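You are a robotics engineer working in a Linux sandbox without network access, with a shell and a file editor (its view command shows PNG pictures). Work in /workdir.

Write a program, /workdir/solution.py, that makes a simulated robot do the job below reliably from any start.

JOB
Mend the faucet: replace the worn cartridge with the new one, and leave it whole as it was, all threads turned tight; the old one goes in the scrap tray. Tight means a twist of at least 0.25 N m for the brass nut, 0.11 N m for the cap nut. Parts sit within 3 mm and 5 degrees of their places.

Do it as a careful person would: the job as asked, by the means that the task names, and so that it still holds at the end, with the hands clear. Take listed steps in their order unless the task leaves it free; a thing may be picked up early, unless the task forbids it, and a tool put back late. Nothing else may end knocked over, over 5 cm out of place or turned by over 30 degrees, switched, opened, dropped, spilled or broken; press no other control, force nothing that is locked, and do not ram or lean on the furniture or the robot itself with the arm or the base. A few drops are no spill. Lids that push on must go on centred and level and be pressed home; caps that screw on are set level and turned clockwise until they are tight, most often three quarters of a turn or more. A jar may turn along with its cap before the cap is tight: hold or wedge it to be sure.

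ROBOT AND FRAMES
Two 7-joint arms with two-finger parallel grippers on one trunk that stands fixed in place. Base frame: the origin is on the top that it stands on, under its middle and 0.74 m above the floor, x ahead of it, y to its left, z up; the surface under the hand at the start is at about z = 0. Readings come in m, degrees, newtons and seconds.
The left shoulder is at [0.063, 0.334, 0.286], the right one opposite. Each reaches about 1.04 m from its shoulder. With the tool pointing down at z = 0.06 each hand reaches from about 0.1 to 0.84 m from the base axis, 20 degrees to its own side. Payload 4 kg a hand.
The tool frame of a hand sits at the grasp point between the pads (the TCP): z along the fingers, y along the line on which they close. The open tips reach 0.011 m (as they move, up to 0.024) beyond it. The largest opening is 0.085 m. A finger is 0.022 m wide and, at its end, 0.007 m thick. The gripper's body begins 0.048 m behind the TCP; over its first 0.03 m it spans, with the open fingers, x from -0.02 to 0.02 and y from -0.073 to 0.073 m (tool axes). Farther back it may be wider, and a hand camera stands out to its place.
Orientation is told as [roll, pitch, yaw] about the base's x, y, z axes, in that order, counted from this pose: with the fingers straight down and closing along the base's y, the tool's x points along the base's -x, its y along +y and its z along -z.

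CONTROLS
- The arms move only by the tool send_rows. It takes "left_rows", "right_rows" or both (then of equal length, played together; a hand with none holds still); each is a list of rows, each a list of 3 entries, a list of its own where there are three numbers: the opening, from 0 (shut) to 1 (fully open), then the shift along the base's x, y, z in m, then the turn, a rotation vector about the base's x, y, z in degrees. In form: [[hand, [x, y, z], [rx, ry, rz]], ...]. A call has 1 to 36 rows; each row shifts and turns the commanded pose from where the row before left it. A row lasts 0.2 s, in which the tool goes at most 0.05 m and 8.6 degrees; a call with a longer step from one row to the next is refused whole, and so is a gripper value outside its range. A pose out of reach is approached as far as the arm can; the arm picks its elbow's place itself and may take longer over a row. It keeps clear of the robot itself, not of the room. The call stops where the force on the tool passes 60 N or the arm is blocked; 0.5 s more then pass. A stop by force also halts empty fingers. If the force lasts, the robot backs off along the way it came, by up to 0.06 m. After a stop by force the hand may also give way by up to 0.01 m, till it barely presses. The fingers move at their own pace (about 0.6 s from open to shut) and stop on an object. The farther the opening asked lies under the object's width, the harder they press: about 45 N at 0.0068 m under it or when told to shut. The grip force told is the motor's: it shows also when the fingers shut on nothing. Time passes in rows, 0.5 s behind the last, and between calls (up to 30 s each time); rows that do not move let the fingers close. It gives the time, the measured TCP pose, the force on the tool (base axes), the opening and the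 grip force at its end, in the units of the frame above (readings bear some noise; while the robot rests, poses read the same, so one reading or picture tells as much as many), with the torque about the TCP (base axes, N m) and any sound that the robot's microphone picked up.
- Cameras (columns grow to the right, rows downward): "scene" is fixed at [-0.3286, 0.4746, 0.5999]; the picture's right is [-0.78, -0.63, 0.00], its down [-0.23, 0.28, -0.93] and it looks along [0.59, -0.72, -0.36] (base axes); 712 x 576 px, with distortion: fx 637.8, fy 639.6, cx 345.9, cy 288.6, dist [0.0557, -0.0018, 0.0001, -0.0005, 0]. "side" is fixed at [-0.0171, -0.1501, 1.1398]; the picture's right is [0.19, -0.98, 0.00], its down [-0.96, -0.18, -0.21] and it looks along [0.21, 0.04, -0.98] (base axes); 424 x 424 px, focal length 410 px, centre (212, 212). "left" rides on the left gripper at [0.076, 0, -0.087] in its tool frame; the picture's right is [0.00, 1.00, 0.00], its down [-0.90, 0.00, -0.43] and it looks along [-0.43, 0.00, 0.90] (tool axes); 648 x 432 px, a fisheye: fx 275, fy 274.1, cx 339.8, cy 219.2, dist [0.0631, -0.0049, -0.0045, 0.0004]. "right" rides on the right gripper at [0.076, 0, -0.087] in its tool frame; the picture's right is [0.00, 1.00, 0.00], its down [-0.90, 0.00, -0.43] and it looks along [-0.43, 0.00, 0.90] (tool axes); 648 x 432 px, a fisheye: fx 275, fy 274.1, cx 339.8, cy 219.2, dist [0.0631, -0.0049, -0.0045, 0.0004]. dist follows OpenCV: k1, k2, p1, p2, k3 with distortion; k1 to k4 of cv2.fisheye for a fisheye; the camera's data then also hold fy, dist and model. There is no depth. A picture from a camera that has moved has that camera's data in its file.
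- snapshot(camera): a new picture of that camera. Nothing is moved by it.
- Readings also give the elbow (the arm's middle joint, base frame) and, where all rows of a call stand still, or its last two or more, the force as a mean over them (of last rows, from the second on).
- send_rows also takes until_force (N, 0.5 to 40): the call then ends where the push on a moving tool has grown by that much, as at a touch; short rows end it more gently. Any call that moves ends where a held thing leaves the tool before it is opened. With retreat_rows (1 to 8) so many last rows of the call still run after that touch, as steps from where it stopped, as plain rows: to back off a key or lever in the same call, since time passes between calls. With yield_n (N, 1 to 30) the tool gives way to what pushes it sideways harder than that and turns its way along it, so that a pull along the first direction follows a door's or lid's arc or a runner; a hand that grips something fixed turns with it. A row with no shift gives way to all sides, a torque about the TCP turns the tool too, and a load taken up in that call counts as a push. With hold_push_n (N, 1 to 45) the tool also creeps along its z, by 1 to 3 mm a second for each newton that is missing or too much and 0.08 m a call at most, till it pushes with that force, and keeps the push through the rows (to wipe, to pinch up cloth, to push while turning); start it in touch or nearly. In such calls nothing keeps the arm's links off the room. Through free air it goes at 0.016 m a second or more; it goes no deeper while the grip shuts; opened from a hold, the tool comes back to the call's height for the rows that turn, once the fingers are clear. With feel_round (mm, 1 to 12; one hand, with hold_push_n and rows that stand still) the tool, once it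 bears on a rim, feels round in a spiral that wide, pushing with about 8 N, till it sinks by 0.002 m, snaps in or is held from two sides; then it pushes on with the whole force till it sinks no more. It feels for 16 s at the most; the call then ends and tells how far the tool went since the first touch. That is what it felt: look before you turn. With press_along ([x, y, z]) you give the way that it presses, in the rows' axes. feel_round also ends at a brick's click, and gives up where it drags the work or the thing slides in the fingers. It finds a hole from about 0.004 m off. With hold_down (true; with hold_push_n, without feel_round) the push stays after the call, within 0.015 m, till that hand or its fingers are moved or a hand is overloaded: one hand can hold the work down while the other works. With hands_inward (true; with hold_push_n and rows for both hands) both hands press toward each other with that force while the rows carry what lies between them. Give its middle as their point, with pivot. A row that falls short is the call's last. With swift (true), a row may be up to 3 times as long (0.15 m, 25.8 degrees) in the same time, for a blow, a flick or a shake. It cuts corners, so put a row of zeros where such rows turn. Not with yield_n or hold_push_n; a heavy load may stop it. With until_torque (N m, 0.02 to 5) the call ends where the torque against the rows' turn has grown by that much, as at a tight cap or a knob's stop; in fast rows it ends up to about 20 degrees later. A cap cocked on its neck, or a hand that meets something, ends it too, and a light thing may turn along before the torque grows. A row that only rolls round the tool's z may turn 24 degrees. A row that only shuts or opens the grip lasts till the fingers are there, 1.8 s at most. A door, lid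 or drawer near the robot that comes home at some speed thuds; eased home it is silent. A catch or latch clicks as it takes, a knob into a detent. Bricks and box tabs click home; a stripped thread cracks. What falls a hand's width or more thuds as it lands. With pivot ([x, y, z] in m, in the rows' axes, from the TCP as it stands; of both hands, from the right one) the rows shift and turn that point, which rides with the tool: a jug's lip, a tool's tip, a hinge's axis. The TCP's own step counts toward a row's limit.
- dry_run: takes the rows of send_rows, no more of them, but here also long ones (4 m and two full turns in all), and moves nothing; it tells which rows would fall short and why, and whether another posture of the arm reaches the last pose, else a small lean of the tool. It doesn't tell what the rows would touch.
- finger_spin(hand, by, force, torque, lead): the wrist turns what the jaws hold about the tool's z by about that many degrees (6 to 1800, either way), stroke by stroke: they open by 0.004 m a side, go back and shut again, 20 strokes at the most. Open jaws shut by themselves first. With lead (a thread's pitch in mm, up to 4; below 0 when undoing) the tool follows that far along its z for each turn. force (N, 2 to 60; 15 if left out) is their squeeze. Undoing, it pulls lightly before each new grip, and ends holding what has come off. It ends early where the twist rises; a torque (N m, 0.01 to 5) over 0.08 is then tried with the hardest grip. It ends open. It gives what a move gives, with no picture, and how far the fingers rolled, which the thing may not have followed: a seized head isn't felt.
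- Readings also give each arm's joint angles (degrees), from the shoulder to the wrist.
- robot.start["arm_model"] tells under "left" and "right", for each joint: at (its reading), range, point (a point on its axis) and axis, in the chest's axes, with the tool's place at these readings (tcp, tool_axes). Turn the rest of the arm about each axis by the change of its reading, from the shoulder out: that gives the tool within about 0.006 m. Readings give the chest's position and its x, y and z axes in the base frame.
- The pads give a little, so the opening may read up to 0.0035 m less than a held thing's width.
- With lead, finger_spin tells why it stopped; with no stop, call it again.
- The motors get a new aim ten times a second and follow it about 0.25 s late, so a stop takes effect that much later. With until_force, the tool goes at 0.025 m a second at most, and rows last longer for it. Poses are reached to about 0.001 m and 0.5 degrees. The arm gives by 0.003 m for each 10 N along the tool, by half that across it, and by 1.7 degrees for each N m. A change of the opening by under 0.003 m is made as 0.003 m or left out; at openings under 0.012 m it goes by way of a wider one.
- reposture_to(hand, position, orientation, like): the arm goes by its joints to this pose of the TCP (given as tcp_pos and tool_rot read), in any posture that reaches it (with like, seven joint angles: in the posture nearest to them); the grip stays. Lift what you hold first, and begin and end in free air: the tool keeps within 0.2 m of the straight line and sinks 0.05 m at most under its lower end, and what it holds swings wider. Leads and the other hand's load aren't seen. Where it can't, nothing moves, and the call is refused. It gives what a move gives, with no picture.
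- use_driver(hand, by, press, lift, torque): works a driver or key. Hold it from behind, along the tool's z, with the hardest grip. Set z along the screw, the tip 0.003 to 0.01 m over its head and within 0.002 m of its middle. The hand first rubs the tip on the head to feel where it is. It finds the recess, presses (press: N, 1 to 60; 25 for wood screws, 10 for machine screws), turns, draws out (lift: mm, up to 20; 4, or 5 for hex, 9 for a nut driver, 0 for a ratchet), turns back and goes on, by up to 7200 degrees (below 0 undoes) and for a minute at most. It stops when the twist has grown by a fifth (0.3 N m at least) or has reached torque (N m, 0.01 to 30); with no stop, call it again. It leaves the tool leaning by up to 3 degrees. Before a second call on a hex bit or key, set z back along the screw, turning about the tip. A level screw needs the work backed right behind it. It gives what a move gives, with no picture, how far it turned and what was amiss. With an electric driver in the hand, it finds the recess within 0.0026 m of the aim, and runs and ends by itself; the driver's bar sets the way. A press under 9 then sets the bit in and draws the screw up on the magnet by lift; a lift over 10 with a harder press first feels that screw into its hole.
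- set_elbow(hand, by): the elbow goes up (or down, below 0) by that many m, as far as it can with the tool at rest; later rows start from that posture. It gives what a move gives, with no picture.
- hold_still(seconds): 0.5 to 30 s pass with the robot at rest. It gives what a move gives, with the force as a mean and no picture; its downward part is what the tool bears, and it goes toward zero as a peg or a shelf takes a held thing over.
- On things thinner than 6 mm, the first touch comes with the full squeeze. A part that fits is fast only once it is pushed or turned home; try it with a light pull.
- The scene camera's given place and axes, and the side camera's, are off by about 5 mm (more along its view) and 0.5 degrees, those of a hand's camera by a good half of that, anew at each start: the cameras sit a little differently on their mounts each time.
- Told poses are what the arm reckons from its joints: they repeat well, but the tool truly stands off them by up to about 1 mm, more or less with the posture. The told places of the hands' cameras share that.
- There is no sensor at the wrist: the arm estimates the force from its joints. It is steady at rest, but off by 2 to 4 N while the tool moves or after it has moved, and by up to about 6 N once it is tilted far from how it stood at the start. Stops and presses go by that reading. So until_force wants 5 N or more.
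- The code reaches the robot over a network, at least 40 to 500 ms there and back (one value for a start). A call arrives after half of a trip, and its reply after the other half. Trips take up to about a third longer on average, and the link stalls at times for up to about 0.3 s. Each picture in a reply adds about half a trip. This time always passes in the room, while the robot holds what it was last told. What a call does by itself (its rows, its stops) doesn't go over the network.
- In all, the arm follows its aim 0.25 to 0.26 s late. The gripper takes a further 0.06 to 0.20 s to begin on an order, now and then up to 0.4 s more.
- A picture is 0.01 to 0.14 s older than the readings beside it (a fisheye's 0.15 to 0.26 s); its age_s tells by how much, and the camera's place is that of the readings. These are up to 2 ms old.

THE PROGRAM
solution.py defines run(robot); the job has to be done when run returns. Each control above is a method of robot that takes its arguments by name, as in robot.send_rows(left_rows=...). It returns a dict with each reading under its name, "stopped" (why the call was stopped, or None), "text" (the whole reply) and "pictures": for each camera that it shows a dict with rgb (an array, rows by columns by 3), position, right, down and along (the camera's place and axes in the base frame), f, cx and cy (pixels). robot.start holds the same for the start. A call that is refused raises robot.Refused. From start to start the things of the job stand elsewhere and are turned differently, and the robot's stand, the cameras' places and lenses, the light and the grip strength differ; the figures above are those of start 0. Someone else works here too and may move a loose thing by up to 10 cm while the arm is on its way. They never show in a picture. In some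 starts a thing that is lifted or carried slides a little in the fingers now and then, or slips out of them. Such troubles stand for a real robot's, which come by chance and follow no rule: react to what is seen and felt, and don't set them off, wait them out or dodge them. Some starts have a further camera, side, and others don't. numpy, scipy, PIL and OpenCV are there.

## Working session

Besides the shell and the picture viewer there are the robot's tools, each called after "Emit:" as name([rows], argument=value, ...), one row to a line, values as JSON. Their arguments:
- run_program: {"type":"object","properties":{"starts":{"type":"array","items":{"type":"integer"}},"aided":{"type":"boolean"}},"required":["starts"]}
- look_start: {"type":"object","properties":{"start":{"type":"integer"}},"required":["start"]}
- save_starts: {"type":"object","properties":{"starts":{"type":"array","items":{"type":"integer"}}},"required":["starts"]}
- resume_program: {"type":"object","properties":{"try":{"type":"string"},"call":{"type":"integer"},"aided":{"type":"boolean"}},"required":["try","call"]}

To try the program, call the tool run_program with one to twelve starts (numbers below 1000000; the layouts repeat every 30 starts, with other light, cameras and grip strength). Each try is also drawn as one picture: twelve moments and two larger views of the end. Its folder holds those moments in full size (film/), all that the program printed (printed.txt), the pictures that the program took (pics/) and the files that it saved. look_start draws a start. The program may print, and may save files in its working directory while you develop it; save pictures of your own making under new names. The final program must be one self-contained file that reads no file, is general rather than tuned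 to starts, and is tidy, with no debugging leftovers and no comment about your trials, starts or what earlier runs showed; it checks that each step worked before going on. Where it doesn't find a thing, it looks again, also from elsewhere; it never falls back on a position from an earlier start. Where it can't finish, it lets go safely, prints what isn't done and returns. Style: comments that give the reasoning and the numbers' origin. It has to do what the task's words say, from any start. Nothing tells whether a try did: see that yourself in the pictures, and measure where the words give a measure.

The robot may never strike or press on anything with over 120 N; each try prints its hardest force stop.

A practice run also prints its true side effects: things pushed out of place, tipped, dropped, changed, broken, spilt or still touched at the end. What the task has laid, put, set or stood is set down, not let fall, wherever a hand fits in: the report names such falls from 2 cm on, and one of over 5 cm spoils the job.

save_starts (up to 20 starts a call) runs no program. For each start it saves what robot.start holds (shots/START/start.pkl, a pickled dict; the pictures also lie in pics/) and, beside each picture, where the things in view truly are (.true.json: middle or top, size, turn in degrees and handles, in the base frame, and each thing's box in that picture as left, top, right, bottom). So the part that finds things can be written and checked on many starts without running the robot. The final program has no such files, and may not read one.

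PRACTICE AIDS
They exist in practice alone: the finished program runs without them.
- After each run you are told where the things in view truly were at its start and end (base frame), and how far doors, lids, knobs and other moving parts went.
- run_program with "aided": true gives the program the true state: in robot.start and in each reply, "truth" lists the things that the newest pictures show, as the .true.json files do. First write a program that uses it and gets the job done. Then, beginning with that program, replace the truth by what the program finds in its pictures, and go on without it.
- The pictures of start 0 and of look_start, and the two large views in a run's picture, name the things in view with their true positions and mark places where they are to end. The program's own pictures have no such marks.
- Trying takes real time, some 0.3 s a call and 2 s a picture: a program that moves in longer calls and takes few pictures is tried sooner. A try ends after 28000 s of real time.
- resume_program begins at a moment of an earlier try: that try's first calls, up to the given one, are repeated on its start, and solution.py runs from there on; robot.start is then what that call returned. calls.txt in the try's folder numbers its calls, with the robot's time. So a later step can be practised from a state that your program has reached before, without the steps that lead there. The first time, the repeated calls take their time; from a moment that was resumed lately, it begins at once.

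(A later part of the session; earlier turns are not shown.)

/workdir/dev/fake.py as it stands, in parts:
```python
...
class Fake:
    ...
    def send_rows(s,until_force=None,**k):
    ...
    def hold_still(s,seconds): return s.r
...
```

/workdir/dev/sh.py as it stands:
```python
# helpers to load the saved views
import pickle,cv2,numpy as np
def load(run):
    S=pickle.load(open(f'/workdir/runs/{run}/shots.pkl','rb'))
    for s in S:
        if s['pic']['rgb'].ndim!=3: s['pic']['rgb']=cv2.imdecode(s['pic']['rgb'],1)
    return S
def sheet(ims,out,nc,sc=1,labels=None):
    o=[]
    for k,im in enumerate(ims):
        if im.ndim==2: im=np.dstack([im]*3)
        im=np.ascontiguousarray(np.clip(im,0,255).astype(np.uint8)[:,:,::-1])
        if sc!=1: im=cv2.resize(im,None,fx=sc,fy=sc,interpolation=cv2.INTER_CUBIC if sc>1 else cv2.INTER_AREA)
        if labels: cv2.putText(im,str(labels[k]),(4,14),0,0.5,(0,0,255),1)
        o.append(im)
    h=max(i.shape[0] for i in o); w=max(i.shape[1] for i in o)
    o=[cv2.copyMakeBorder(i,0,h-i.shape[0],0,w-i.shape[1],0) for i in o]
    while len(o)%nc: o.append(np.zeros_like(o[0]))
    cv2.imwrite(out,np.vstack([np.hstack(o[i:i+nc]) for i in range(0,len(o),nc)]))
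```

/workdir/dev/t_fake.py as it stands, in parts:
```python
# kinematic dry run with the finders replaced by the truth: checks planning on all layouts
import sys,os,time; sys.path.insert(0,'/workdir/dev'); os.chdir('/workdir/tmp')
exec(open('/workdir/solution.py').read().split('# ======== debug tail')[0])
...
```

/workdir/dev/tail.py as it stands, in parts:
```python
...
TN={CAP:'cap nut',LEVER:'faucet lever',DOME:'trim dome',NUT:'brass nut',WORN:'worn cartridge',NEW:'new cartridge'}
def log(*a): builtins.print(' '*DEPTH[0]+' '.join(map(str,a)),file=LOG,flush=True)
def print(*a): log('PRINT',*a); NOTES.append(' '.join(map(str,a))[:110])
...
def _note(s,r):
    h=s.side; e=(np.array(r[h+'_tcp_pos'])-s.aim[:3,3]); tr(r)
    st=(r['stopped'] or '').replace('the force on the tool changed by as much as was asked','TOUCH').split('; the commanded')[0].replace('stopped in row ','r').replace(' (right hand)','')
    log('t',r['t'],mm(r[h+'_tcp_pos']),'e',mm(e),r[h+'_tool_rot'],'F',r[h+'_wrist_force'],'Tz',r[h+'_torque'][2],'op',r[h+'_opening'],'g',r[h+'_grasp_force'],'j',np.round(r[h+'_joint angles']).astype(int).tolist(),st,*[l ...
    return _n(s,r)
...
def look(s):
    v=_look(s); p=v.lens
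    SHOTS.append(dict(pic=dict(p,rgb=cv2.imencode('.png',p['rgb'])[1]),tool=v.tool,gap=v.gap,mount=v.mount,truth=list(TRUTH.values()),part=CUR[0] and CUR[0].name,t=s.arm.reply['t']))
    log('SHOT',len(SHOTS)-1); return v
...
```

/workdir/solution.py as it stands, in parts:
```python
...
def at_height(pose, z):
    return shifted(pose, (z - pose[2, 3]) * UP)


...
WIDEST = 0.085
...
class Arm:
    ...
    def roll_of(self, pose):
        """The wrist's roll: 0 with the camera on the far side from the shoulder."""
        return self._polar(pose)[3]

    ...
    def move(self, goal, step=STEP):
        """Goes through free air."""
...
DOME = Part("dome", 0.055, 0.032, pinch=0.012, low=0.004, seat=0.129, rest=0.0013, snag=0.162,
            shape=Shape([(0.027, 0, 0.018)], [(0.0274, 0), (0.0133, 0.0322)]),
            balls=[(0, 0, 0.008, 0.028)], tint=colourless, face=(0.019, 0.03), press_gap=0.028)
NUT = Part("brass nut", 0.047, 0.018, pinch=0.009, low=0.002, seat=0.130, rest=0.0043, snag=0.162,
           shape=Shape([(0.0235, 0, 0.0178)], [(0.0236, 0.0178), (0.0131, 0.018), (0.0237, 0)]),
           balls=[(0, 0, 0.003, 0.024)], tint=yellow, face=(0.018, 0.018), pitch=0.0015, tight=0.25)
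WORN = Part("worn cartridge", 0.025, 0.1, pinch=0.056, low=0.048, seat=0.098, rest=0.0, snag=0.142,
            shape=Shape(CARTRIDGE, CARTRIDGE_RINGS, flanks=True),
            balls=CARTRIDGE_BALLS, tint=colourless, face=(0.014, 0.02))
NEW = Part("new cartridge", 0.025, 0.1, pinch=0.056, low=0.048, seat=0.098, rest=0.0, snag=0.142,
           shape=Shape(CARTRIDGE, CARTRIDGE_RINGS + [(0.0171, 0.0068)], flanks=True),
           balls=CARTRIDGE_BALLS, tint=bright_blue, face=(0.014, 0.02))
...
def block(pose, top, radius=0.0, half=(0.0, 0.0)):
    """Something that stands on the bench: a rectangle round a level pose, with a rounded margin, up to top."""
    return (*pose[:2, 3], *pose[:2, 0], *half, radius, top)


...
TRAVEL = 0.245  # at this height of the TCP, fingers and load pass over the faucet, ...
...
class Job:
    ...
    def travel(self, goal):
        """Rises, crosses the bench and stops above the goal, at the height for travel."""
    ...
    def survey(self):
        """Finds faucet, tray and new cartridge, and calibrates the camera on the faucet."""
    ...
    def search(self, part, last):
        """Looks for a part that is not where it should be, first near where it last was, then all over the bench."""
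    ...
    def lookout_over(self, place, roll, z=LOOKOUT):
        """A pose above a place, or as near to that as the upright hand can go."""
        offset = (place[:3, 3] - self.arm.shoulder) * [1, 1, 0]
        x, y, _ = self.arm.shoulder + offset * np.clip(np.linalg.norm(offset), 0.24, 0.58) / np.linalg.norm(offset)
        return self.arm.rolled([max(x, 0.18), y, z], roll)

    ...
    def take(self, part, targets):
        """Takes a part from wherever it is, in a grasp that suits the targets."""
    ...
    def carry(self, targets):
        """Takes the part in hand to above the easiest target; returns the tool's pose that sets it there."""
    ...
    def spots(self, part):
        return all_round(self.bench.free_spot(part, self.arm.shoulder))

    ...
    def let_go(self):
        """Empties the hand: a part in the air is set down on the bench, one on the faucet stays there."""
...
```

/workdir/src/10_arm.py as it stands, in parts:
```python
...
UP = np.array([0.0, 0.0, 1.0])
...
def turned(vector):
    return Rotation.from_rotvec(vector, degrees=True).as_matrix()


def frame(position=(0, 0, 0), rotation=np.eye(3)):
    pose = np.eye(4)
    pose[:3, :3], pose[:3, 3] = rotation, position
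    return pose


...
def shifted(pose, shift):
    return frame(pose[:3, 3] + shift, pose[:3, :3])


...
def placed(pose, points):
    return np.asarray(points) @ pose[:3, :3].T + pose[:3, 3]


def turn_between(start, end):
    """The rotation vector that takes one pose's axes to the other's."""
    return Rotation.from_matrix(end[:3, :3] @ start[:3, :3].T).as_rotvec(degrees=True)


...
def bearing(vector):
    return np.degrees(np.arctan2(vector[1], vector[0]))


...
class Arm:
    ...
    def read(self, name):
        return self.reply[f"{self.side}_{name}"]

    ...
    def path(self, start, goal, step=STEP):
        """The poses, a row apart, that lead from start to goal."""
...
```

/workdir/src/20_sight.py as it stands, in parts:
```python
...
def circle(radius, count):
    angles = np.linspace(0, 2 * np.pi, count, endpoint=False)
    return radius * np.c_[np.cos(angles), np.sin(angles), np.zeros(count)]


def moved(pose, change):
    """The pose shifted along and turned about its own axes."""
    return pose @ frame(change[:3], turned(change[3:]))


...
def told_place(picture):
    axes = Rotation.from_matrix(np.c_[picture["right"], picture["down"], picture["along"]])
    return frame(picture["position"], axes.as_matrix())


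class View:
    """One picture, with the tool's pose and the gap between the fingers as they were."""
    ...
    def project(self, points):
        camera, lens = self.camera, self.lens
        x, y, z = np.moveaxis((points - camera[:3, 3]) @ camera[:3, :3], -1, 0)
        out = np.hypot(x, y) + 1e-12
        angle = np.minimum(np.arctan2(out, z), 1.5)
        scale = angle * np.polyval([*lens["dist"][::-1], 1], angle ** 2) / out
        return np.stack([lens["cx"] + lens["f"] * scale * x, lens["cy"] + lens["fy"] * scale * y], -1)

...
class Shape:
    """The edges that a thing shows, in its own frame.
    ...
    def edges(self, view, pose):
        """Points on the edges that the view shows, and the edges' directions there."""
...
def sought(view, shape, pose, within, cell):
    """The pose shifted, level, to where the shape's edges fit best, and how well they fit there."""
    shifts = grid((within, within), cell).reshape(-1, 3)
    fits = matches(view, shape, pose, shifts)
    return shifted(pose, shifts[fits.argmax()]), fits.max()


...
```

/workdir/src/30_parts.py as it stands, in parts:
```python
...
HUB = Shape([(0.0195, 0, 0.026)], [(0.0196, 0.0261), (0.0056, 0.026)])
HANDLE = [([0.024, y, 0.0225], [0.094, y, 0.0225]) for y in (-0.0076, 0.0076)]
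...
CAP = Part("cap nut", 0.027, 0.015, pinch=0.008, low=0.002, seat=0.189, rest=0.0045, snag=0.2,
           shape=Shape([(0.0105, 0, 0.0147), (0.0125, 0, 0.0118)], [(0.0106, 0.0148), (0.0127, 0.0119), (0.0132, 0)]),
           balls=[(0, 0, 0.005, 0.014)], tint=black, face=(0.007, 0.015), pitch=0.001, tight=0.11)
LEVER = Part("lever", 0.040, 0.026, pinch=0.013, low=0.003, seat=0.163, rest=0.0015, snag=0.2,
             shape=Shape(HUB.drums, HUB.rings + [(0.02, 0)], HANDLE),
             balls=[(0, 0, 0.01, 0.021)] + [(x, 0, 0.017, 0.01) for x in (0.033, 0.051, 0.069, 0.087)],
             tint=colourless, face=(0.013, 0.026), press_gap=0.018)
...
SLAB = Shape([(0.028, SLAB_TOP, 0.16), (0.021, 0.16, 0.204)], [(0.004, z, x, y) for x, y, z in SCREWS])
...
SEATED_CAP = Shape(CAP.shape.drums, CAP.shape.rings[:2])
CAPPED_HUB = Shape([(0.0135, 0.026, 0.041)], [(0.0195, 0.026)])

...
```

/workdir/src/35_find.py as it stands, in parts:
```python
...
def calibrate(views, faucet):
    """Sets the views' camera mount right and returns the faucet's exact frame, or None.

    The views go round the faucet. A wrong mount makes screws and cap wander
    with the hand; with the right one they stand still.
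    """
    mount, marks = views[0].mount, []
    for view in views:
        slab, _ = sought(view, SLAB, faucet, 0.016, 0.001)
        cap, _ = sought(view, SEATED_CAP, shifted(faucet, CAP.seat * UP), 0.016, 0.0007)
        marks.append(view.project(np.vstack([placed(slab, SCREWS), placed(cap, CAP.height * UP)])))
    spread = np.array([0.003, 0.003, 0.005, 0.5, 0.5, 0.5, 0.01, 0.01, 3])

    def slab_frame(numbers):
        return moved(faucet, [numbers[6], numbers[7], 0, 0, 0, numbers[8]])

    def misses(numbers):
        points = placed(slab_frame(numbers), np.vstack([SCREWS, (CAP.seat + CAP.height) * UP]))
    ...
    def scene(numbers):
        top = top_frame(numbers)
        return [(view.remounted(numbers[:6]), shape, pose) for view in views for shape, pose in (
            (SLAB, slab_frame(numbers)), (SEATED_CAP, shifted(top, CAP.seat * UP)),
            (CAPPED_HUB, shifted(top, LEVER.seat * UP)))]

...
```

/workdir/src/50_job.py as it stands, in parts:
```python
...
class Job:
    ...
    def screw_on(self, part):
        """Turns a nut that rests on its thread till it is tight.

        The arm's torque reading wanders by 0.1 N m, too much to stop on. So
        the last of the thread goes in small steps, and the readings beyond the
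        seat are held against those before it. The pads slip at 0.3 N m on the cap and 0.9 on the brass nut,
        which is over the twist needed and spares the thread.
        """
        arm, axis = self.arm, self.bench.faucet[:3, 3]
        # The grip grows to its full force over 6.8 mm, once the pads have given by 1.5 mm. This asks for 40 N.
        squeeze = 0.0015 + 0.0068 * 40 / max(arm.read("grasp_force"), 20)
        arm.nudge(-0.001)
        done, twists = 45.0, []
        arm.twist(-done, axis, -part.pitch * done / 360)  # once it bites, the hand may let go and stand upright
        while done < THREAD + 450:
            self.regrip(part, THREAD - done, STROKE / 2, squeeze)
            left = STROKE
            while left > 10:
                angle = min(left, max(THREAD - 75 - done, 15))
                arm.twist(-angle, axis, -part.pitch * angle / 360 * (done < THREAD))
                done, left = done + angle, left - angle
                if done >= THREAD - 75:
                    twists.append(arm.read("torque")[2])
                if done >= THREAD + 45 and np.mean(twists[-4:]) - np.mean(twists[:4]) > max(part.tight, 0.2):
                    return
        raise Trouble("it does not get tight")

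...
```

```bash
cd /workdir; awk '/FIT lever/{f=1} /FIT cap/{f=0} f' runs/014_start66/log.txt | sed 's/, /,/g' | cut -c1-190 | tail -24; grep "END lever" runs/014_start66/log.txt
```

```text
  CARRY
   t 500.4 [360.1,-470.4,244.7] e [-0.5,-0.2,-0.3] [0.1,0.0,16.1] F [-1.1,0.4,-2.9] Tz -0.06 op 0.04 g 49.0 j [32,13,70,112,-14,64,-121] 
   t 501.9 [360.4,-470.4,245.1] e [-0.1,-0.2,0.1] [0.1,0.0,16.1] F [-1.0,-0.5,-2.6] Tz -0.08 op 0.04 g 50.4 j [23,10,56,112,-9,63,-127] 
   t 505.0 [224.9,-100.0,245.0] e [-0.5,0.2,0.0] [-0.3,0.1,87.8] F [-0.8,0.8,-2.0] Tz 0.01 op 0.04 g 49.3 j [68,1,14,118,0,61,-146] 
   SHOT 32
   find_in_hand lever d [0.0,0.0,-0.1] [-0.0,0.4,-0.7] share 0.66 [225.5,-100.3,219.7] yaw 88.5 tilt 0.6 TRUE [0.227,-0.063] yaw -93.0 tilt 0 z [0.22,0.247] (0.1s)
  t 506.6 [225.6,-100.1,230.9] e [0.2,0.1,-0.4] [-0.2,-0.3,87.2] F [-0.6,0.3,-2.2] Tz 0.16 op 0.04 g 49.8 j [68,2,14,120,0,58,-146] 
  t 509.9 [225.5,-99.8,188.5] e [0.1,0.4,4.2] [-0.2,-0.3,87.2] F [-1.0,0.0,-0.3] Tz 0.02 op 0.04 g 50.0 j [66,6,14,125,-2,49,-144] r13: TOUCH
 PRESS_HOME lever
  t 511.0 [225.5,-99.8,188.4] e [0.1,0.4,-0.1] [-0.2,-0.3,87.2] F [-0.8,0.0,-1.0] Tz 0.02 op 0.056 g 0.0 j [66,6,14,125,-2,49,-144] 
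  t 512.3 [226.0,-99.9,223.2] e [0.6,0.3,0.6] [-0.2,-0.3,87.3] F [0.0,0.8,-2.7] Tz -0.08 op 0.056 g 0.1 j [67,2,13,121,-1,56,-146] 
  t 517.7 [225.3,-99.4,222.5] e [-0.1,0.8,-0.1] [-0.1,0.4,-92.0] F [-0.2,0.4,-2.0] Tz 0.12 op 0.056 g 0.1 j [55,3,2,121,0,56,34] 
  SHOT 33
  find_on_faucet lever [225.4,-100.4,164.0] yaw 87.1 tilt 0.0 share 0.42 TRUE [0.227,-0.062] yaw -93.0 tilt 3 z [0.16,0.192] (0.1s)
  t 519.5 [225.2,-99.3,222.5] e [-0.2,0.6,-0.1] [-0.1,0.3,-92.1] F [-0.3,0.4,-1.9] Tz 0.13 op 0.018 g 0.1 j [56,3,2,121,0,56,34] 
  t 521.4 [225.4,-100.3,214.5] e [-0.0,-0.1,3.9] [-0.1,0.3,-92.1] F [-0.4,0.3,-0.1] Tz 0.03 op 0.018 g 0.1 j [55,3,2,122,0,55,34] r6: TOUCH
  t 522.3 [225.5,-100.2,214.4] e [0.1,-0.0,2.9] [0.0,0.3,-92.1] F [-1.0,-0.8,5.9] Tz 0.03 op 0.018 g 0.1 j [55,3,2,122,0,54,34] 
  t 523.2 [225.6,-100.2,214.3] e [0.2,-0.0,5.8] [0.0,0.3,-92.0] F [-2.1,-2.1,13.5] Tz 0.04 op 0.018 g 0.2 j [55,4,2,122,0,54,35] 
  t 524.1 [225.6,-100.3,213.6] e [0.2,-0.1,8.1] [-0.1,0.2,-92.0] F [-3.3,-5.4,18.7] Tz 0.14 op 0.0184 g 1.8 j [55,4,2,122,0,54,34]  heard: snap
  t 525.4 [225.7,-100.4,223.3] e [0.3,-0.2,0.7] [0.0,0.4,-92.1] F [-0.4,-0.4,-1.8] Tz -0.03 op 0.018 g 0.1 j [55,3,1,121,0,56,35] 
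  SHOT 34
  find_on_faucet lever [225.1,-100.3,163.0] yaw 87.0 tilt 0.0 share 0.72 TRUE [0.227,-0.063] yaw -94.0 tilt 0 z [0.163,0.189] (0.1s)
 t 527.2 [225.6,-100.5,223.0] e [0.2,-0.3,0.2] [-0.1,0.4,-92.1] F [-0.4,-0.4,-1.9] Tz -0.01 op 0.056 g 0.0 j [55,3,1,121,0,56,35] 
 t 528.4 [225.5,-99.8,245.6] e [0.1,0.4,0.6] [0.0,0.4,-92.1] F [-0.4,0.6,-1.0] Tz -0.07 op 0.056 g 0.0 j [55,1,1,118,0,61,34] 
END lever TRUE [0.227, -0.063] yaw -94.0 tilt 0 z [0.163, 0.189]
```

```bash
cd /workdir; for n in 67 71; do echo == $n; grep -n -B5 -A14 "PRINT.*\(slipped\|shut\)" runs/014_start$n/log.txt | sed 's/, /,/g; s/ e \[[^]]*\]//; s/ j \[[^]]*\]//; s/ Tz [^ ]*//' | grep -v "None share\|SHOT" | cut -c1-175; done
```

```text
== 67
131-    t 247.6 [324.8,-99.5,153.8] [0.2,-0.3,78.0] F [-3.3,0.3,0.9] op 0.0476 g 63.0 
132-    t 255.2 [325.6,-99.9,155.1] [-0.1,-0.3,3.9] F [-1.1,-1.4,3.2] op 0.0476 g 62.2 
133-    t 256.0 [325.4,-99.7,157.0] [-0.1,-0.3,3.8] F [0.1,-0.4,-1.7] op 0.0476 g 62.6 
134-    t 256.9 [325.5,-99.9,160.2] [-0.1,-0.3,3.8] F [-0.3,-0.4,-1.7] op 0.0476 g 63.3 
135-   t 258.7 [325.4,-99.9,180.0] [-0.1,-0.3,3.7] F [-0.4,-0.1,-1.3] op 0.0332 g 0.1 r7: the held thing left the tool
136:PRINT brass nut: it slipped out of the fingers
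137-LET_GO
138- t 259.9 [325.4,-99.9,180.0] [-0.1,-0.3,3.7] F [-0.5,-0.2,-1.2] op 0.0532 g 0.1 
139- t 261.6 [325.2,-100.2,245.5] [-0.1,-0.3,3.7] F [0.2,1.0,-0.4] op 0.0532 g 0.1 
140-SEARCH brass nut
141- t 262.8 [325.2,-100.2,245.3] [-0.1,-0.3,3.7] F [0.2,1.1,-0.4] op 0.0852 g 0.1 
142- t 264.4 [325.1,-100.0,245.2] [-0.1,-0.3,3.7] F [-0.9,0.3,-0.1] op 0.0852 g 0.1 
143- t 268.8 [325.7,-100.1,245.3] [0.1,-0.1,-138.9] F [0.1,-0.1,-0.2] op 0.0852 g 0.0 
145- find_on_faucet brass nut [325.0,-100.0,133.0] yaw 89.8 tilt 0.0 share 0.77 TRUE [0.325,-0.1] yaw -25.0 tilt 0 z [0.134,0.152] (0.0s)
146-REMOVE brass nut
147- TAKE brass nut
148-  TAKE_OFF brass nut
149-   t 273.6 [325.5,-99.9,245.0] [0.1,-0.1,77.9] F [0.4,-0.3,0.1] op 0.0672 g 0.2 
150-   CLOSE_ON brass nut
== 71
139-  t 280.2 [450.2,-430.0,244.0] [-0.2,-0.3,-45.7] F [0.0,0.7,0.0] op 0.0467 g 31.3 
141-  find_in_hand brass nut d [-0.3,0.0,-1.2] [0.0,-1.5,-0.0] share 0.68 [450.4,-430.7,222.0] yaw -44.7 tilt 1.8 TRUE [0.45,-0.43] yaw -86.0 tilt 0 z [0.222,0.241] (0.1s)
142- PUT_DOWN
143-  t 282.0 [450.6,-429.9,166.3] [-0.2,0.9,-45.9] F [-0.5,-0.8,0.4] op 0.0326 g 0.0 r4: the held thing left the tool heard: thud
144:PRINT brass nut: it slipped out of the fingers
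145-LET_GO
146- t 283.4 [450.5,-430.1,166.2] [-0.2,0.9,-45.9] F [-0.6,-0.8,0.4] op 0.0528 g 0.1 
147- t 285.1 [450.3,-430.1,245.6] [-0.2,0.8,-45.9] F [0.5,0.4,1.2] op 0.0528 g 0.0 
148-SEARCH brass nut
149- t 286.3 [450.3,-430.2,245.4] [-0.2,0.9,-45.9] F [0.6,0.3,1.2] op 0.0851 g 0.1 
150- t 290.9 [450.5,-430.3,330.0] [0.0,0.1,165.5] F [-0.4,-0.8,0.1] op 0.0851 g 0.0 
152- find_standing brass nut [389.1,-455.8,0.0] yaw 0.0 tilt 0.0 share 0.77 TRUE [0.39,-0.456] yaw -93.0 tilt 0 z [0.0,0.018] (0.3s)
154- t 293.7 [450.6,-430.2,329.5] [0.0,0.0,165.6] F [-1.6,-0.9,1.1] op 0.0851 g 0.1 
155- t 295.3 [388.6,-455.9,245.1] [-0.3,0.2,158.9] F [-1.4,-0.1,0.9] op 0.0851 g 0.1 
157- find_standing brass nut [389.7,-456.0,0.0] yaw 0.0 tilt 0.0 share 0.74 TRUE [0.39,-0.456] yaw -93.0 tilt 0 z [0.0,0.018] (0.1s)
--
322-   t 510.0 [441.5,-239.7,25.1] [-0.2,0.1,-134.6] F [-0.1,-0.4,0.6] op 0.0602 g 0.0 
323-   t 511.3 [441.5,-239.7,25.1] [-0.2,0.1,-135.1] F [0.0,-0.4,0.5] op 0.04 g 30.8 
324- SET_ON lever
325-  CARRY
326-   t 513.0 [441.0,-239.6,135.1] [-0.1,0.2,-135.0] F [0.5,-0.7,0.4] op 0.0259 g 0.1 r5: the held thing left the tool
327:PRINT lever: it slipped out of the fingers
328-LET_GO
329- t 514.3 [441.0,-239.6,135.0] [-0.2,0.1,-135.1] F [0.4,-0.9,0.6] op 0.0461 g 0.0 
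330- t 516.5 [440.5,-239.2,245.3] [-0.2,0.1,-135.1] F [-0.5,-1.3,-0.2] op 0.0461 g 0.1 
331-SEARCH lever
332- t 517.9 [440.5,-239.2,245.1] [-0.2,0.1,-135.1] F [-0.5,-1.2,-0.2] op 0.0851 g 0.0 
333- t 519.7 [440.5,-239.4,329.5] [-0.1,0.1,-166.7] F [0.8,-0.6,-0.9] op 0.0851 g 0.2 
335- find_standing lever [444.1,-251.4,3.8] yaw 65.1 tilt 11.0 share 0.55 TRUE [0.463,-0.216] yaw -115.0 tilt 11 z [-0.014,0.033] (0.5s)
336- find_standing lever [332.4,56.7,30.0] yaw 113.8 tilt 0.0 share 0.42 TRUE [0.463,-0.216] yaw -115.0 tilt 11 z [-0.014,0.033] (0.3s)
337- t 522.2 [444.3,-251.9,244.6] [0.0,-0.1,-168.4] F [0.2,-0.6,0.5] op 0.0851 g 0.0 
339- find_standing lever [446.1,-248.8,0.0] yaw 62.6 tilt 0.0 share 0.60 TRUE [0.463,-0.216] yaw -115.0 tilt 11 z [-0.014,0.033] (0.3s)
341-FIT lever
--
396-  t 569.6 [369.8,-170.4,53.1] [-0.1,0.1,-119.8] F [0.2,-1.4,1.3] op 0.0474 g 0.1 
397-  CLOSE_ON cap nut
398-   t 571.7 [369.3,-170.0,25.5] [-0.2,0.0,-120.2] F [0.8,-1.2,1.1] op 0.0474 g 0.0 
399-   t 572.9 [369.5,-169.9,25.6] [-0.1,0.1,-120.2] F [0.8,-1.3,1.1] op 0.0131 g 0.0 
400:PRINT cap nut: the fingers shut to 13 mm,not on it
401-LET_GO
402- t 574.2 [370.2,-169.8,25.6] [-0.1,0.0,-120.2] F [0.7,-1.0,0.7] op 0.0333 g 0.1 
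403- t 577.4 [369.7,-170.2,244.6] [-0.1,0.1,-120.3] F [-0.8,-1.0,-0.3] op 0.0333 g 0.0 
404-SEARCH cap nut
405- t 578.8 [369.7,-170.2,244.3] [-0.1,0.0,-120.3] F [-0.9,-1.0,-0.3] op 0.0851 g 0.0 
406- t 580.6 [369.5,-169.5,330.0] [-0.2,0.4,-152.7] F [0.6,0.9,-0.8] op 0.0851 g 0.0 
408- find_standing cap nut [334.6,-263.1,0.0] yaw 0.0 tilt 0.0 share 0.73 TRUE [0.336,-0.262] yaw -61.0 tilt 0 z [0.0,0.015] (0.2s)
409- find_standing cap nut [336.3,69.1,30.0] yaw 0.0 tilt 0.0 share 0.38 TRUE [0.336,-0.262] yaw -61.0 tilt 0 z [0.0,0.015] (0.1s)
410- t 583.1 [334.2,-262.5,245.0] [0.1,0.2,-166.4] F [0.7,-0.1,0.7] op 0.0851 g 0.0 
412- find_standing cap nut [335.0,-262.7,0.0] yaw 0.0 tilt 0.0 share 0.67 TRUE [0.336,-0.262] yaw -61.0 tilt 0 z [0.0,0.015] (0.1s)
414-FIT cap nut
```

```bash
cd /workdir; grep -h "^ *calibrate" runs/012*/log.txt runs/014*/log.txt | awk '{print $6}' | tr '\n' ' '; echo; grep -h "END lever" runs/012*/log.txt runs/014*/log.txt | awk '{print $7}' | tr '\n' ' '
```

```text
89.7 90.1 89.8 89.5 90.2 89.9 90.4 89.4 89.8 90.5 89.9 89.9 90.1 89.7 89.9 87.9 89.8 89.7 90.0 89.2 89.8 90.1 89.9 90.3 
-89.0 -91.0 -90.0 -91.0 -91.0 -88.0 -91.0 -91.0 -91.0 -90.0 -90.0 -92.0 -90.0 -89.0 -90.0 -94.0 -90.0 -90.0 -91.0 -91.0 -92.0 -91.0 -91.0 -89.0 
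```

```bash
cd /workdir; grep "find_faucet\|calibrate" runs/014_start66/log.txt | cut -c1-170; cat > dev/v1.py <<'E'
import sys,time,glob; sys.path.insert(0,'/workdir/dev')
from sh import *
for f in sorted(glob.glob('/workdir/src/[0-4]*.py')): exec(compile(open(f).read(),f,'exec'))
np.set_printoptions(precision=2,suppress=True,linewidth=170)
def mk(s,mount=None): return View(s['pic'],s['tool'],s['gap'],s['mount'] if mount is None else mount)
def truth(s,name):
    for t in s['truth'] or []:
        if t['name']==name: return t
def crop(view,entries,size=70,sc=4,centre=None,gain=1):
    pts=[view.project(placed(pose,shape.edges(view,pose)[0])) for shape,pose in entries]
    c=np.round(np.vstack(pts).mean(0) if centre is None else centre).astype(int)
    M=np.array([[sc,0,(size-c[0])*sc],[0,sc,(size-c[1])*sc]],float)
    im=np.clip(cv2.warpAffine(view.rgb,M,(int(2*size*sc),int(2*size*sc)),flags=cv2.INTER_CUBIC)*gain,0,255).astype(np.uint8)
    for P in pts:
        for p in P: cv2.circle(im,tuple(np.round((M@[*p,1])*8).astype(int)),6,(255,0,255),-1,cv2.LINE_AA,3)
    return im
E
python - <<'E'
exec(open('dev/v1.py').read())
S=load('014_start66')
f=frame([0.2254,-0.1003,0],turned(87.9*UP))
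ims=[crop(mk(s),[(SLAB,f),(LEVER.shape,shifted(f,LEVER.seat*UP))],size=170,sc=1.5) for s in S[3:9]]
sheet(ims,'tmp/a.png',3)
E
```

```text
 find_faucet [222.0, -102.0, 0.0] yaw 90.0 tilt 0.0 score 0.21 TRUE [0.225, -0.1] yaw -90.0 tilt 0 z [0.189, 0.204] (2.1s)
 find_faucet [224.0, -102.0, 0.0] yaw 88.0 tilt 0.0 score 0.20 TRUE [0.225, -0.1] yaw -90.0 tilt 0 z [0.189, 0.204] (2.1s)
 calibrate [225.4, -100.2, 0.0] yaw 87.9 tilt 0.0 TRUE [0.225, -0.1] yaw -90.0 tilt 0 z [0.189, 0.204] (0.5s)
```

View /workdir/tmp/a.png

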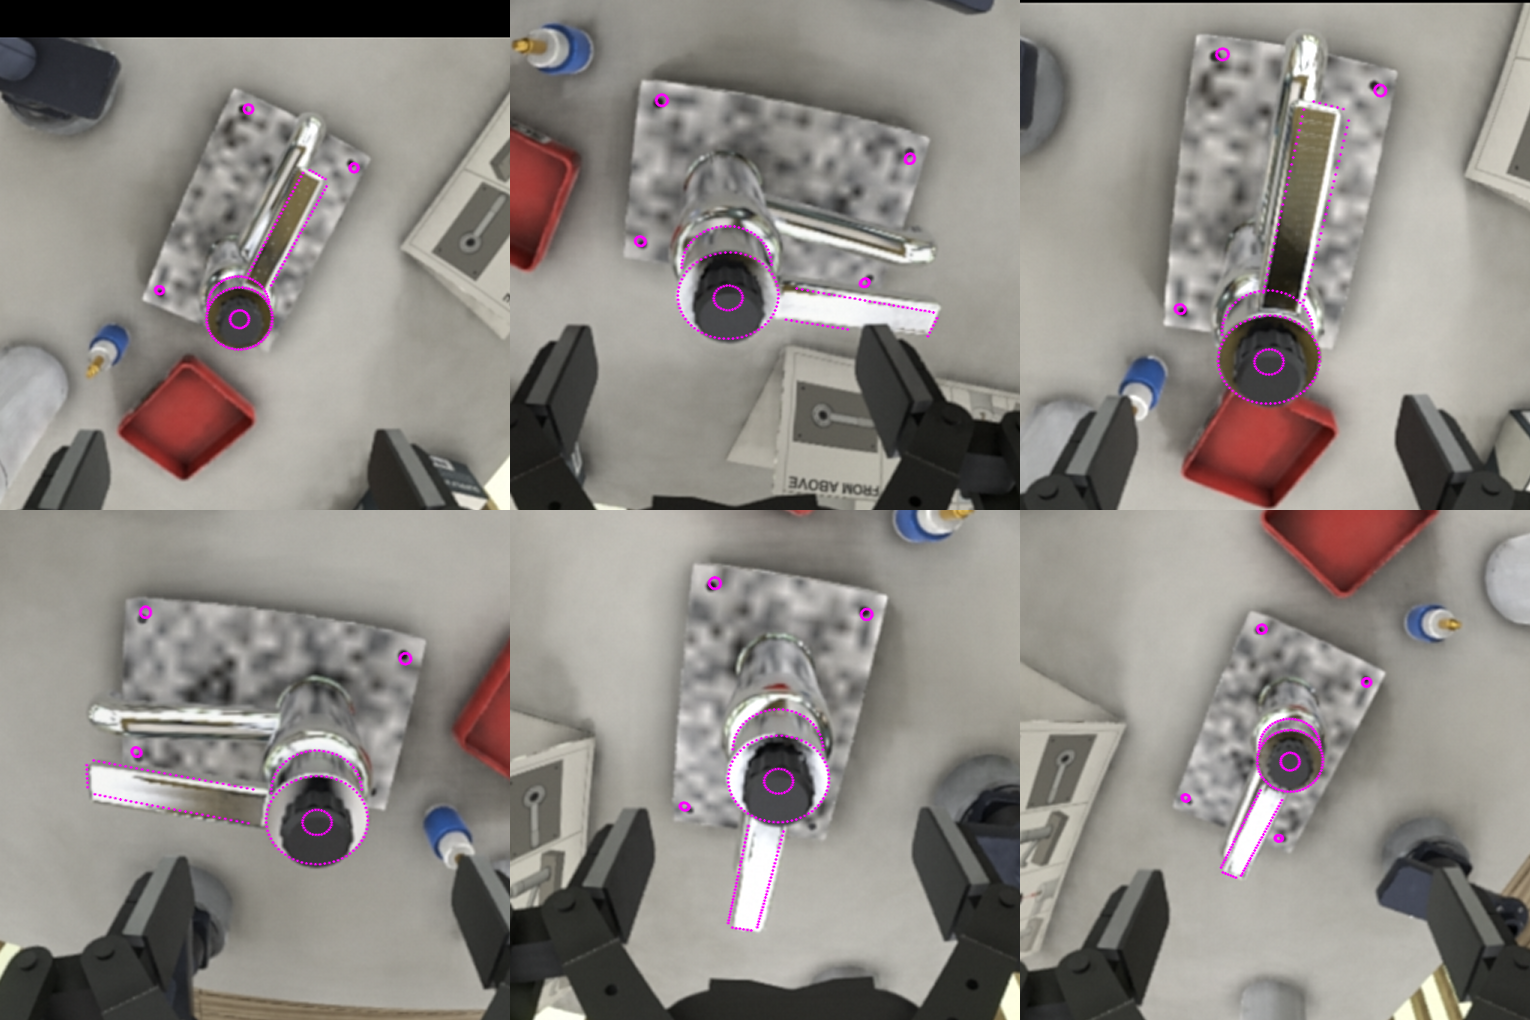

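```bash
cd /workdir; python - <<'E'
s=open('src/35_find.py').read()
s=s.replace('''        slab, _ = sought(view, SLAB, faucet, 0.016, 0.001)
''','''        slab, _ = max((sought(view, SLAB, moved(faucet, [0, 0, 0, 0, 0, yaw]), 0.016, 0.001) for yaw in range(-4, 5)),
                      key=lambda entry: entry[1])
''')
open('src/35_find.py','w').write(s)
s=open('src/30_parts.py').read()
s=s.replace('''CAPPED_HUB = Shape([(0.0135, 0.026, 0.041)], [(0.0195, 0.026)])''','''CAPPED_LEVER = Shape([(0.0135, 0.026, 0.041), *HUB.drums], [(0.0195, 0.026)], HANDLE[:2])''')
open('src/30_parts.py','w').write(s)
s=open('src/35_find.py').read()
s=s.replace("CAPPED_HUB","CAPPED_LEVER")
open('src/35_find.py','w').write(s)
s=open('src/50_job.py').read()
s=s.replace("given by 1.5 mm","given by 2 mm").replace("squeeze = 0.0015 + 0.0068","squeeze = 0.002 + 0.0068")
open('src/50_job.py','w').write(s)
E
cat > dev/t_cal2.py <<'E'
exec(open('/workdir/dev/v1.py').read())
import re,json
from multiprocessing import Pool
def one(d):
    S=load(d); L=open(f'/workdir/runs/{d}/log.txt').read()
    g=[float(x) for x in re.findall(r'-?\d+\.?\d*',[l for l in L.splitlines() if 'find_faucet' in l][1])]
    true=truth(S[8],'cap nut')['centre']
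    # the uncalibrated mount
    m0=np.linalg.inv(S[0]['tool'])@told_place(S[0]['pic'])
    o=[]
    for dy in (0,2,-3):
        m=m0.copy(); V=[mk(s,m) for s in S[3:9]]
        f=calibrate(V,frame([g[0]/1e3,g[1]/1e3,0],turned((g[3]+dy)*UP)))
        o.append('None' if f is None else '%.1f %.1f yaw %.1f'%(*(f[:2,3]-true[:2])*1e3,bearing(f[:,0])))
    return d,g[3],o
if __name__=='__main__':
    D=[d.split('/')[-1] for d in sorted(glob.glob('/workdir/runs/01[24]_start*'))]
    for r in Pool(4).map(one,D): print(*r)
E
nproc; python dev/t_cal2.py
```

```text
2
012_start30 90.0 ['-0.2 -0.1 yaw 89.3', '-0.3 -0.1 yaw 89.2', '-0.2 -0.1 yaw 89.2']
012_start31 90.0 ['0.1 0.4 yaw 89.9', '0.1 0.4 yaw 89.9', '0.1 0.4 yaw 89.8']
012_start34 90.0 ['1.0 -0.1 yaw 89.5', '1.0 -0.1 yaw 89.5', '1.0 -0.1 yaw 89.4']
012_start38 90.0 ['-0.1 -0.3 yaw 90.3', '-0.1 -0.3 yaw 90.4', '-0.1 -0.2 yaw 90.3']
012_start39 90.0 ['0.1 -0.2 yaw 89.6', '0.1 -0.2 yaw 89.7', '0.1 -0.2 yaw 89.6']
012_start43 90.0 ['0.4 0.2 yaw 89.3', '0.4 0.2 yaw 89.2', '0.4 0.1 yaw 89.2']
012_start44 90.0 ['-0.0 0.3 yaw 90.1', '-0.0 0.3 yaw 90.1', '-0.0 0.3 yaw 90.0']
012_start48 90.0 ['0.0 -0.1 yaw 89.7', '0.1 -0.1 yaw 89.8', '0.1 -0.1 yaw 89.7']
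012_start50 90.0 ['0.0 0.3 yaw 89.8', '0.0 0.3 yaw 89.8', '0.0 0.3 yaw 89.6']
012_start52 90.0 ['-0.3 -0.1 yaw 90.1', '-0.3 -0.1 yaw 90.2', '-0.3 -0.1 yaw 90.1']
012_start53 90.0 ['-0.2 -0.3 yaw 89.8', '-0.2 -0.3 yaw 89.9', '-0.2 -0.3 yaw 89.8']
012_start56 90.0 ['0.7 -0.2 yaw 89.8', '0.7 -0.2 yaw 89.8', '0.7 -0.2 yaw 89.7']
014_start62 90.0 ['-1.5 -0.8 yaw 89.8', '-1.5 -0.8 yaw 89.9', '-1.5 -0.8 yaw 89.8']
014_start63 90.0 ['0.1 -0.1 yaw 89.7', '0.1 -0.1 yaw 89.7', '0.1 -0.1 yaw 89.6']
014_start65 90.0 ['0.2 0.5 yaw 89.9', '0.2 0.5 yaw 90.0', '0.2 0.5 yaw 89.9']
014_start66 88.0 ['0.3 -0.2 yaw 89.4', '0.3 -0.2 yaw 89.5', '0.3 -0.2 yaw 89.4']
014_start67 90.0 ['-0.3 0.0 yaw 89.6', '-0.3 0.0 yaw 89.7', '-0.3 0.0 yaw 89.6']
014_start69 90.0 ['-0.6 0.4 yaw 89.9', '-0.6 0.4 yaw 89.9', '-0.6 0.4 yaw 89.8']
014_start70 90.0 ['0.2 -0.2 yaw 89.5', '0.2 -0.2 yaw 89.5', '0.2 -0.2 yaw 89.5']
014_start71 90.0 ['-0.1 -0.4 yaw 89.6', '-0.1 -0.4 yaw 89.7', '-0.2 -0.3 yaw 89.5']
014_start72 90.0 ['-0.4 -0.1 yaw 89.5', '-0.4 -0.1 yaw 89.6', '-0.4 -0.1 yaw 89.5']
014_start75 90.0 ['0.1 0.2 yaw 89.8', '0.1 0.2 yaw 89.8', '0.1 0.2 yaw 89.7']
014_start76 90.0 ['0.1 -0.1 yaw 89.4', '0.1 -0.1 yaw 89.5', '0.1 -0.1 yaw 89.3']
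014_start77 90.0 ['0.2 -0.0 yaw 89.6', '0.2 -0.0 yaw 89.6', '0.2 -0.0 yaw 89.5']
```

```bash
cd /workdir; grep -h "^ *calibrate" runs/014_start62/log.txt runs/012_start34/log.txt | cut -c1-120; python - <<'E'
exec(open('dev/v1.py').read())
S=load('014_start62')
m=np.linalg.inv(S[0]['tool'])@told_place(S[0]['pic']); V=[mk(s,m) for s in S[3:9]]
f=calibrate(V,frame([0.324,-0.1,0],turned(90*UP))); print(f[:3,3]*1e3, (m-S[3]['mount'])[:3,3]*1e3, turn_between(m,S[3]['mount']))
ims=[crop(v,[(SEATED_CAP,shifted(f,CAP.seat*UP)),(CAPPED_LEVER,shifted(f,LEVER.seat*UP))],size=60,sc=3.5,centre=v.project(placed(f,[0,0,.195])),gain=1.3) for v in V]
sheet(ims,'tmp/a.png',3)
E
```

```text
 calibrate [323.5, -100.8, 0.0] yaw 90.1 tilt 0.0 TRUE [0.325, -0.1] yaw -90.0 tilt 0 z [0.189, 0.204] (0.5s)
 calibrate [175.4, -199.9, 0.0] yaw 89.8 tilt 0.0 TRUE [0.175, -0.2] yaw -90.0 tilt 0 z [0.189, 0.204] (0.4s)
[ 323.53 -100.82    0.  ] [ 0.08 -0.19  0.26] [ 0.11  0.07 -0.08]
```

View /workdir/tmp/a.png

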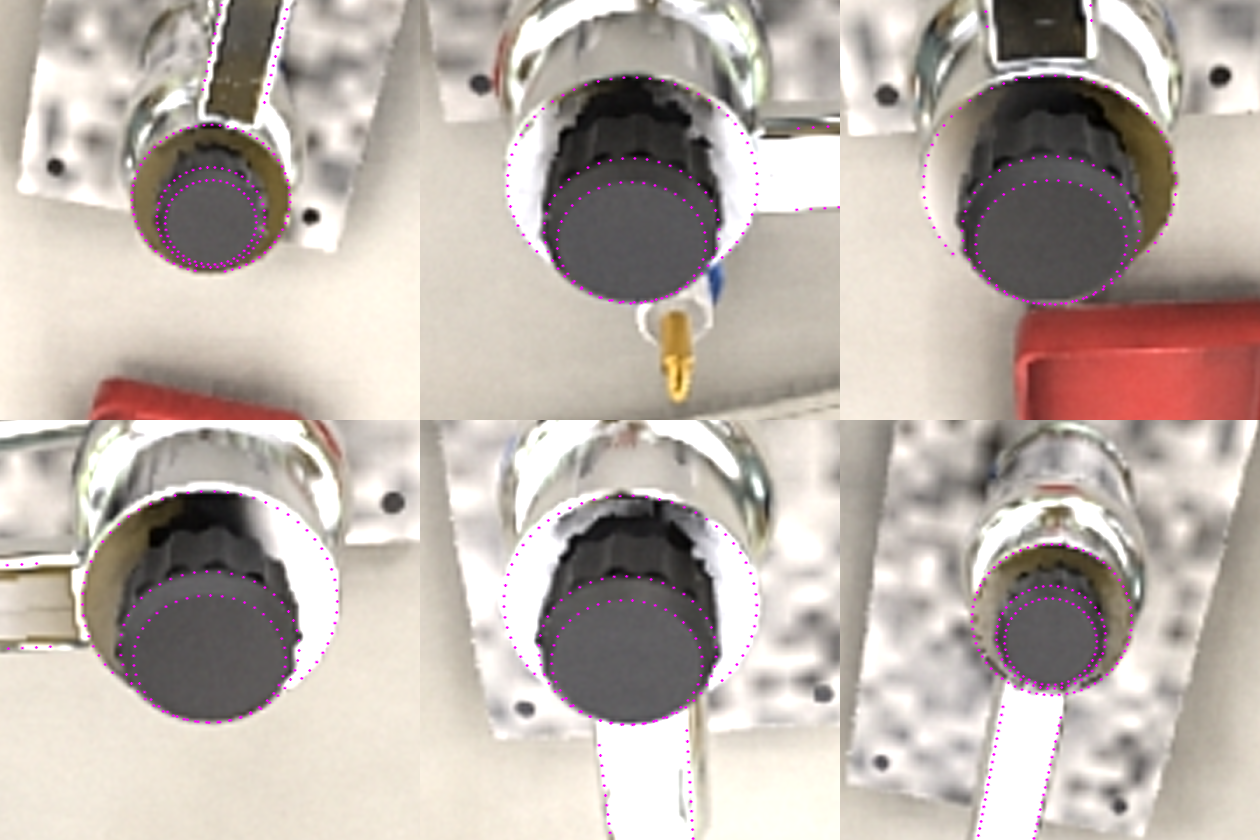

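```bash
cd /workdir; cat > dev/drop.py <<'E'

# ======== drop experiment ========
def true_place(part):
    t=TRUTH[TN[part]]; return frame([t['centre'][0],t['centre'][1],0])
def _run(robot):
    job=Job(robot); job.survey(); arm=job.arm
    rng=np.random.default_rng(int(abs(job.bench.tray[0,3])*1e6))
    for part in (CAP,LEVER,DOME,NUT,WORN,NEW):
        for rep in range(2):
            try:
                job.take(part,job.spots(part)); goal=job.carry(job.spots(part))
                a=rng.uniform(0,360); d=turned(a*UP)[:,0]*0.03
                mode=rng.integers(2)
                if mode==0:
                    arm.move(shifted(arm.aim,-2.5*d)); step=d
                else:
                    arm.move(at_height(arm.aim,rng.uniform(0.15,0.245))); step=-0.02*UP
                z0=arm.aim[2,3]; xy=(goal@job.held)[:2,3]
                g=arm.gap/WIDEST; o=(part.width+0.006)/WIDEST
                rows=[[g,step.tolist(),[0,0,0]]]+[[o,step.tolist(),[0,0,0]]]*2
                if mode==0: rows+=[[o,step.tolist(),[0,0,0]]]*2
                r=robot.send_rows(right_rows=rows); arm.holding=None; arm.gap=o*WIDEST; arm._note(r); arm.aim=arm.pose
                arm._note(robot.hold_still(seconds=2)); heard=r['text'].count('thud')
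                arm.gap=WIDEST
                TRUTH.pop(TN[part],None)
                job.travel(job.lookout_over(frame([*xy,0]),arm.roll_of(arm.aim))); job.eye.look()
                if TN[part] not in TRUTH:
                    NOTES.append('%s GONE'%part.name[:3]); job.bench.places[part]=frame([2,2,0]); break
                p=true_place(part); job.bench.places[part]=p; t=TRUTH[TN[part]]
                log('DROP',part.name,mode,round(z0,2),t)
                NOTES.append('%s m%d z%.2f d%.0f tilt %s z%.3f'%(part.name[:3],mode,z0,1e3*np.linalg.norm(p[:2,3]-xy),t['tilt'],t['centre'][2]))
                if t['tilt']>15 or t['foot_top_z'][0]>0.002:
                    for roll in (0,100):
                        job.travel(job.lookout_over(p,roll,TRAVEL)); job.eye.look(); log('FALLEN',part.name,len(SHOTS)-1)
                    job.bench.obstacles.append(block(p,0.05,0.05))
                    break
                job.bench.places[part]=job.search(part,p)
            except Trouble as e:
                NOTES.append('%s TROUBLE %s'%(part.name[:3],e))
                try: job.let_go()
                except Trouble: pass
                break
E
cat src/*.py dev/tail.py dev/drop.py > solution.py; python -m py_compile solution.py
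```

```text
(no output)
```

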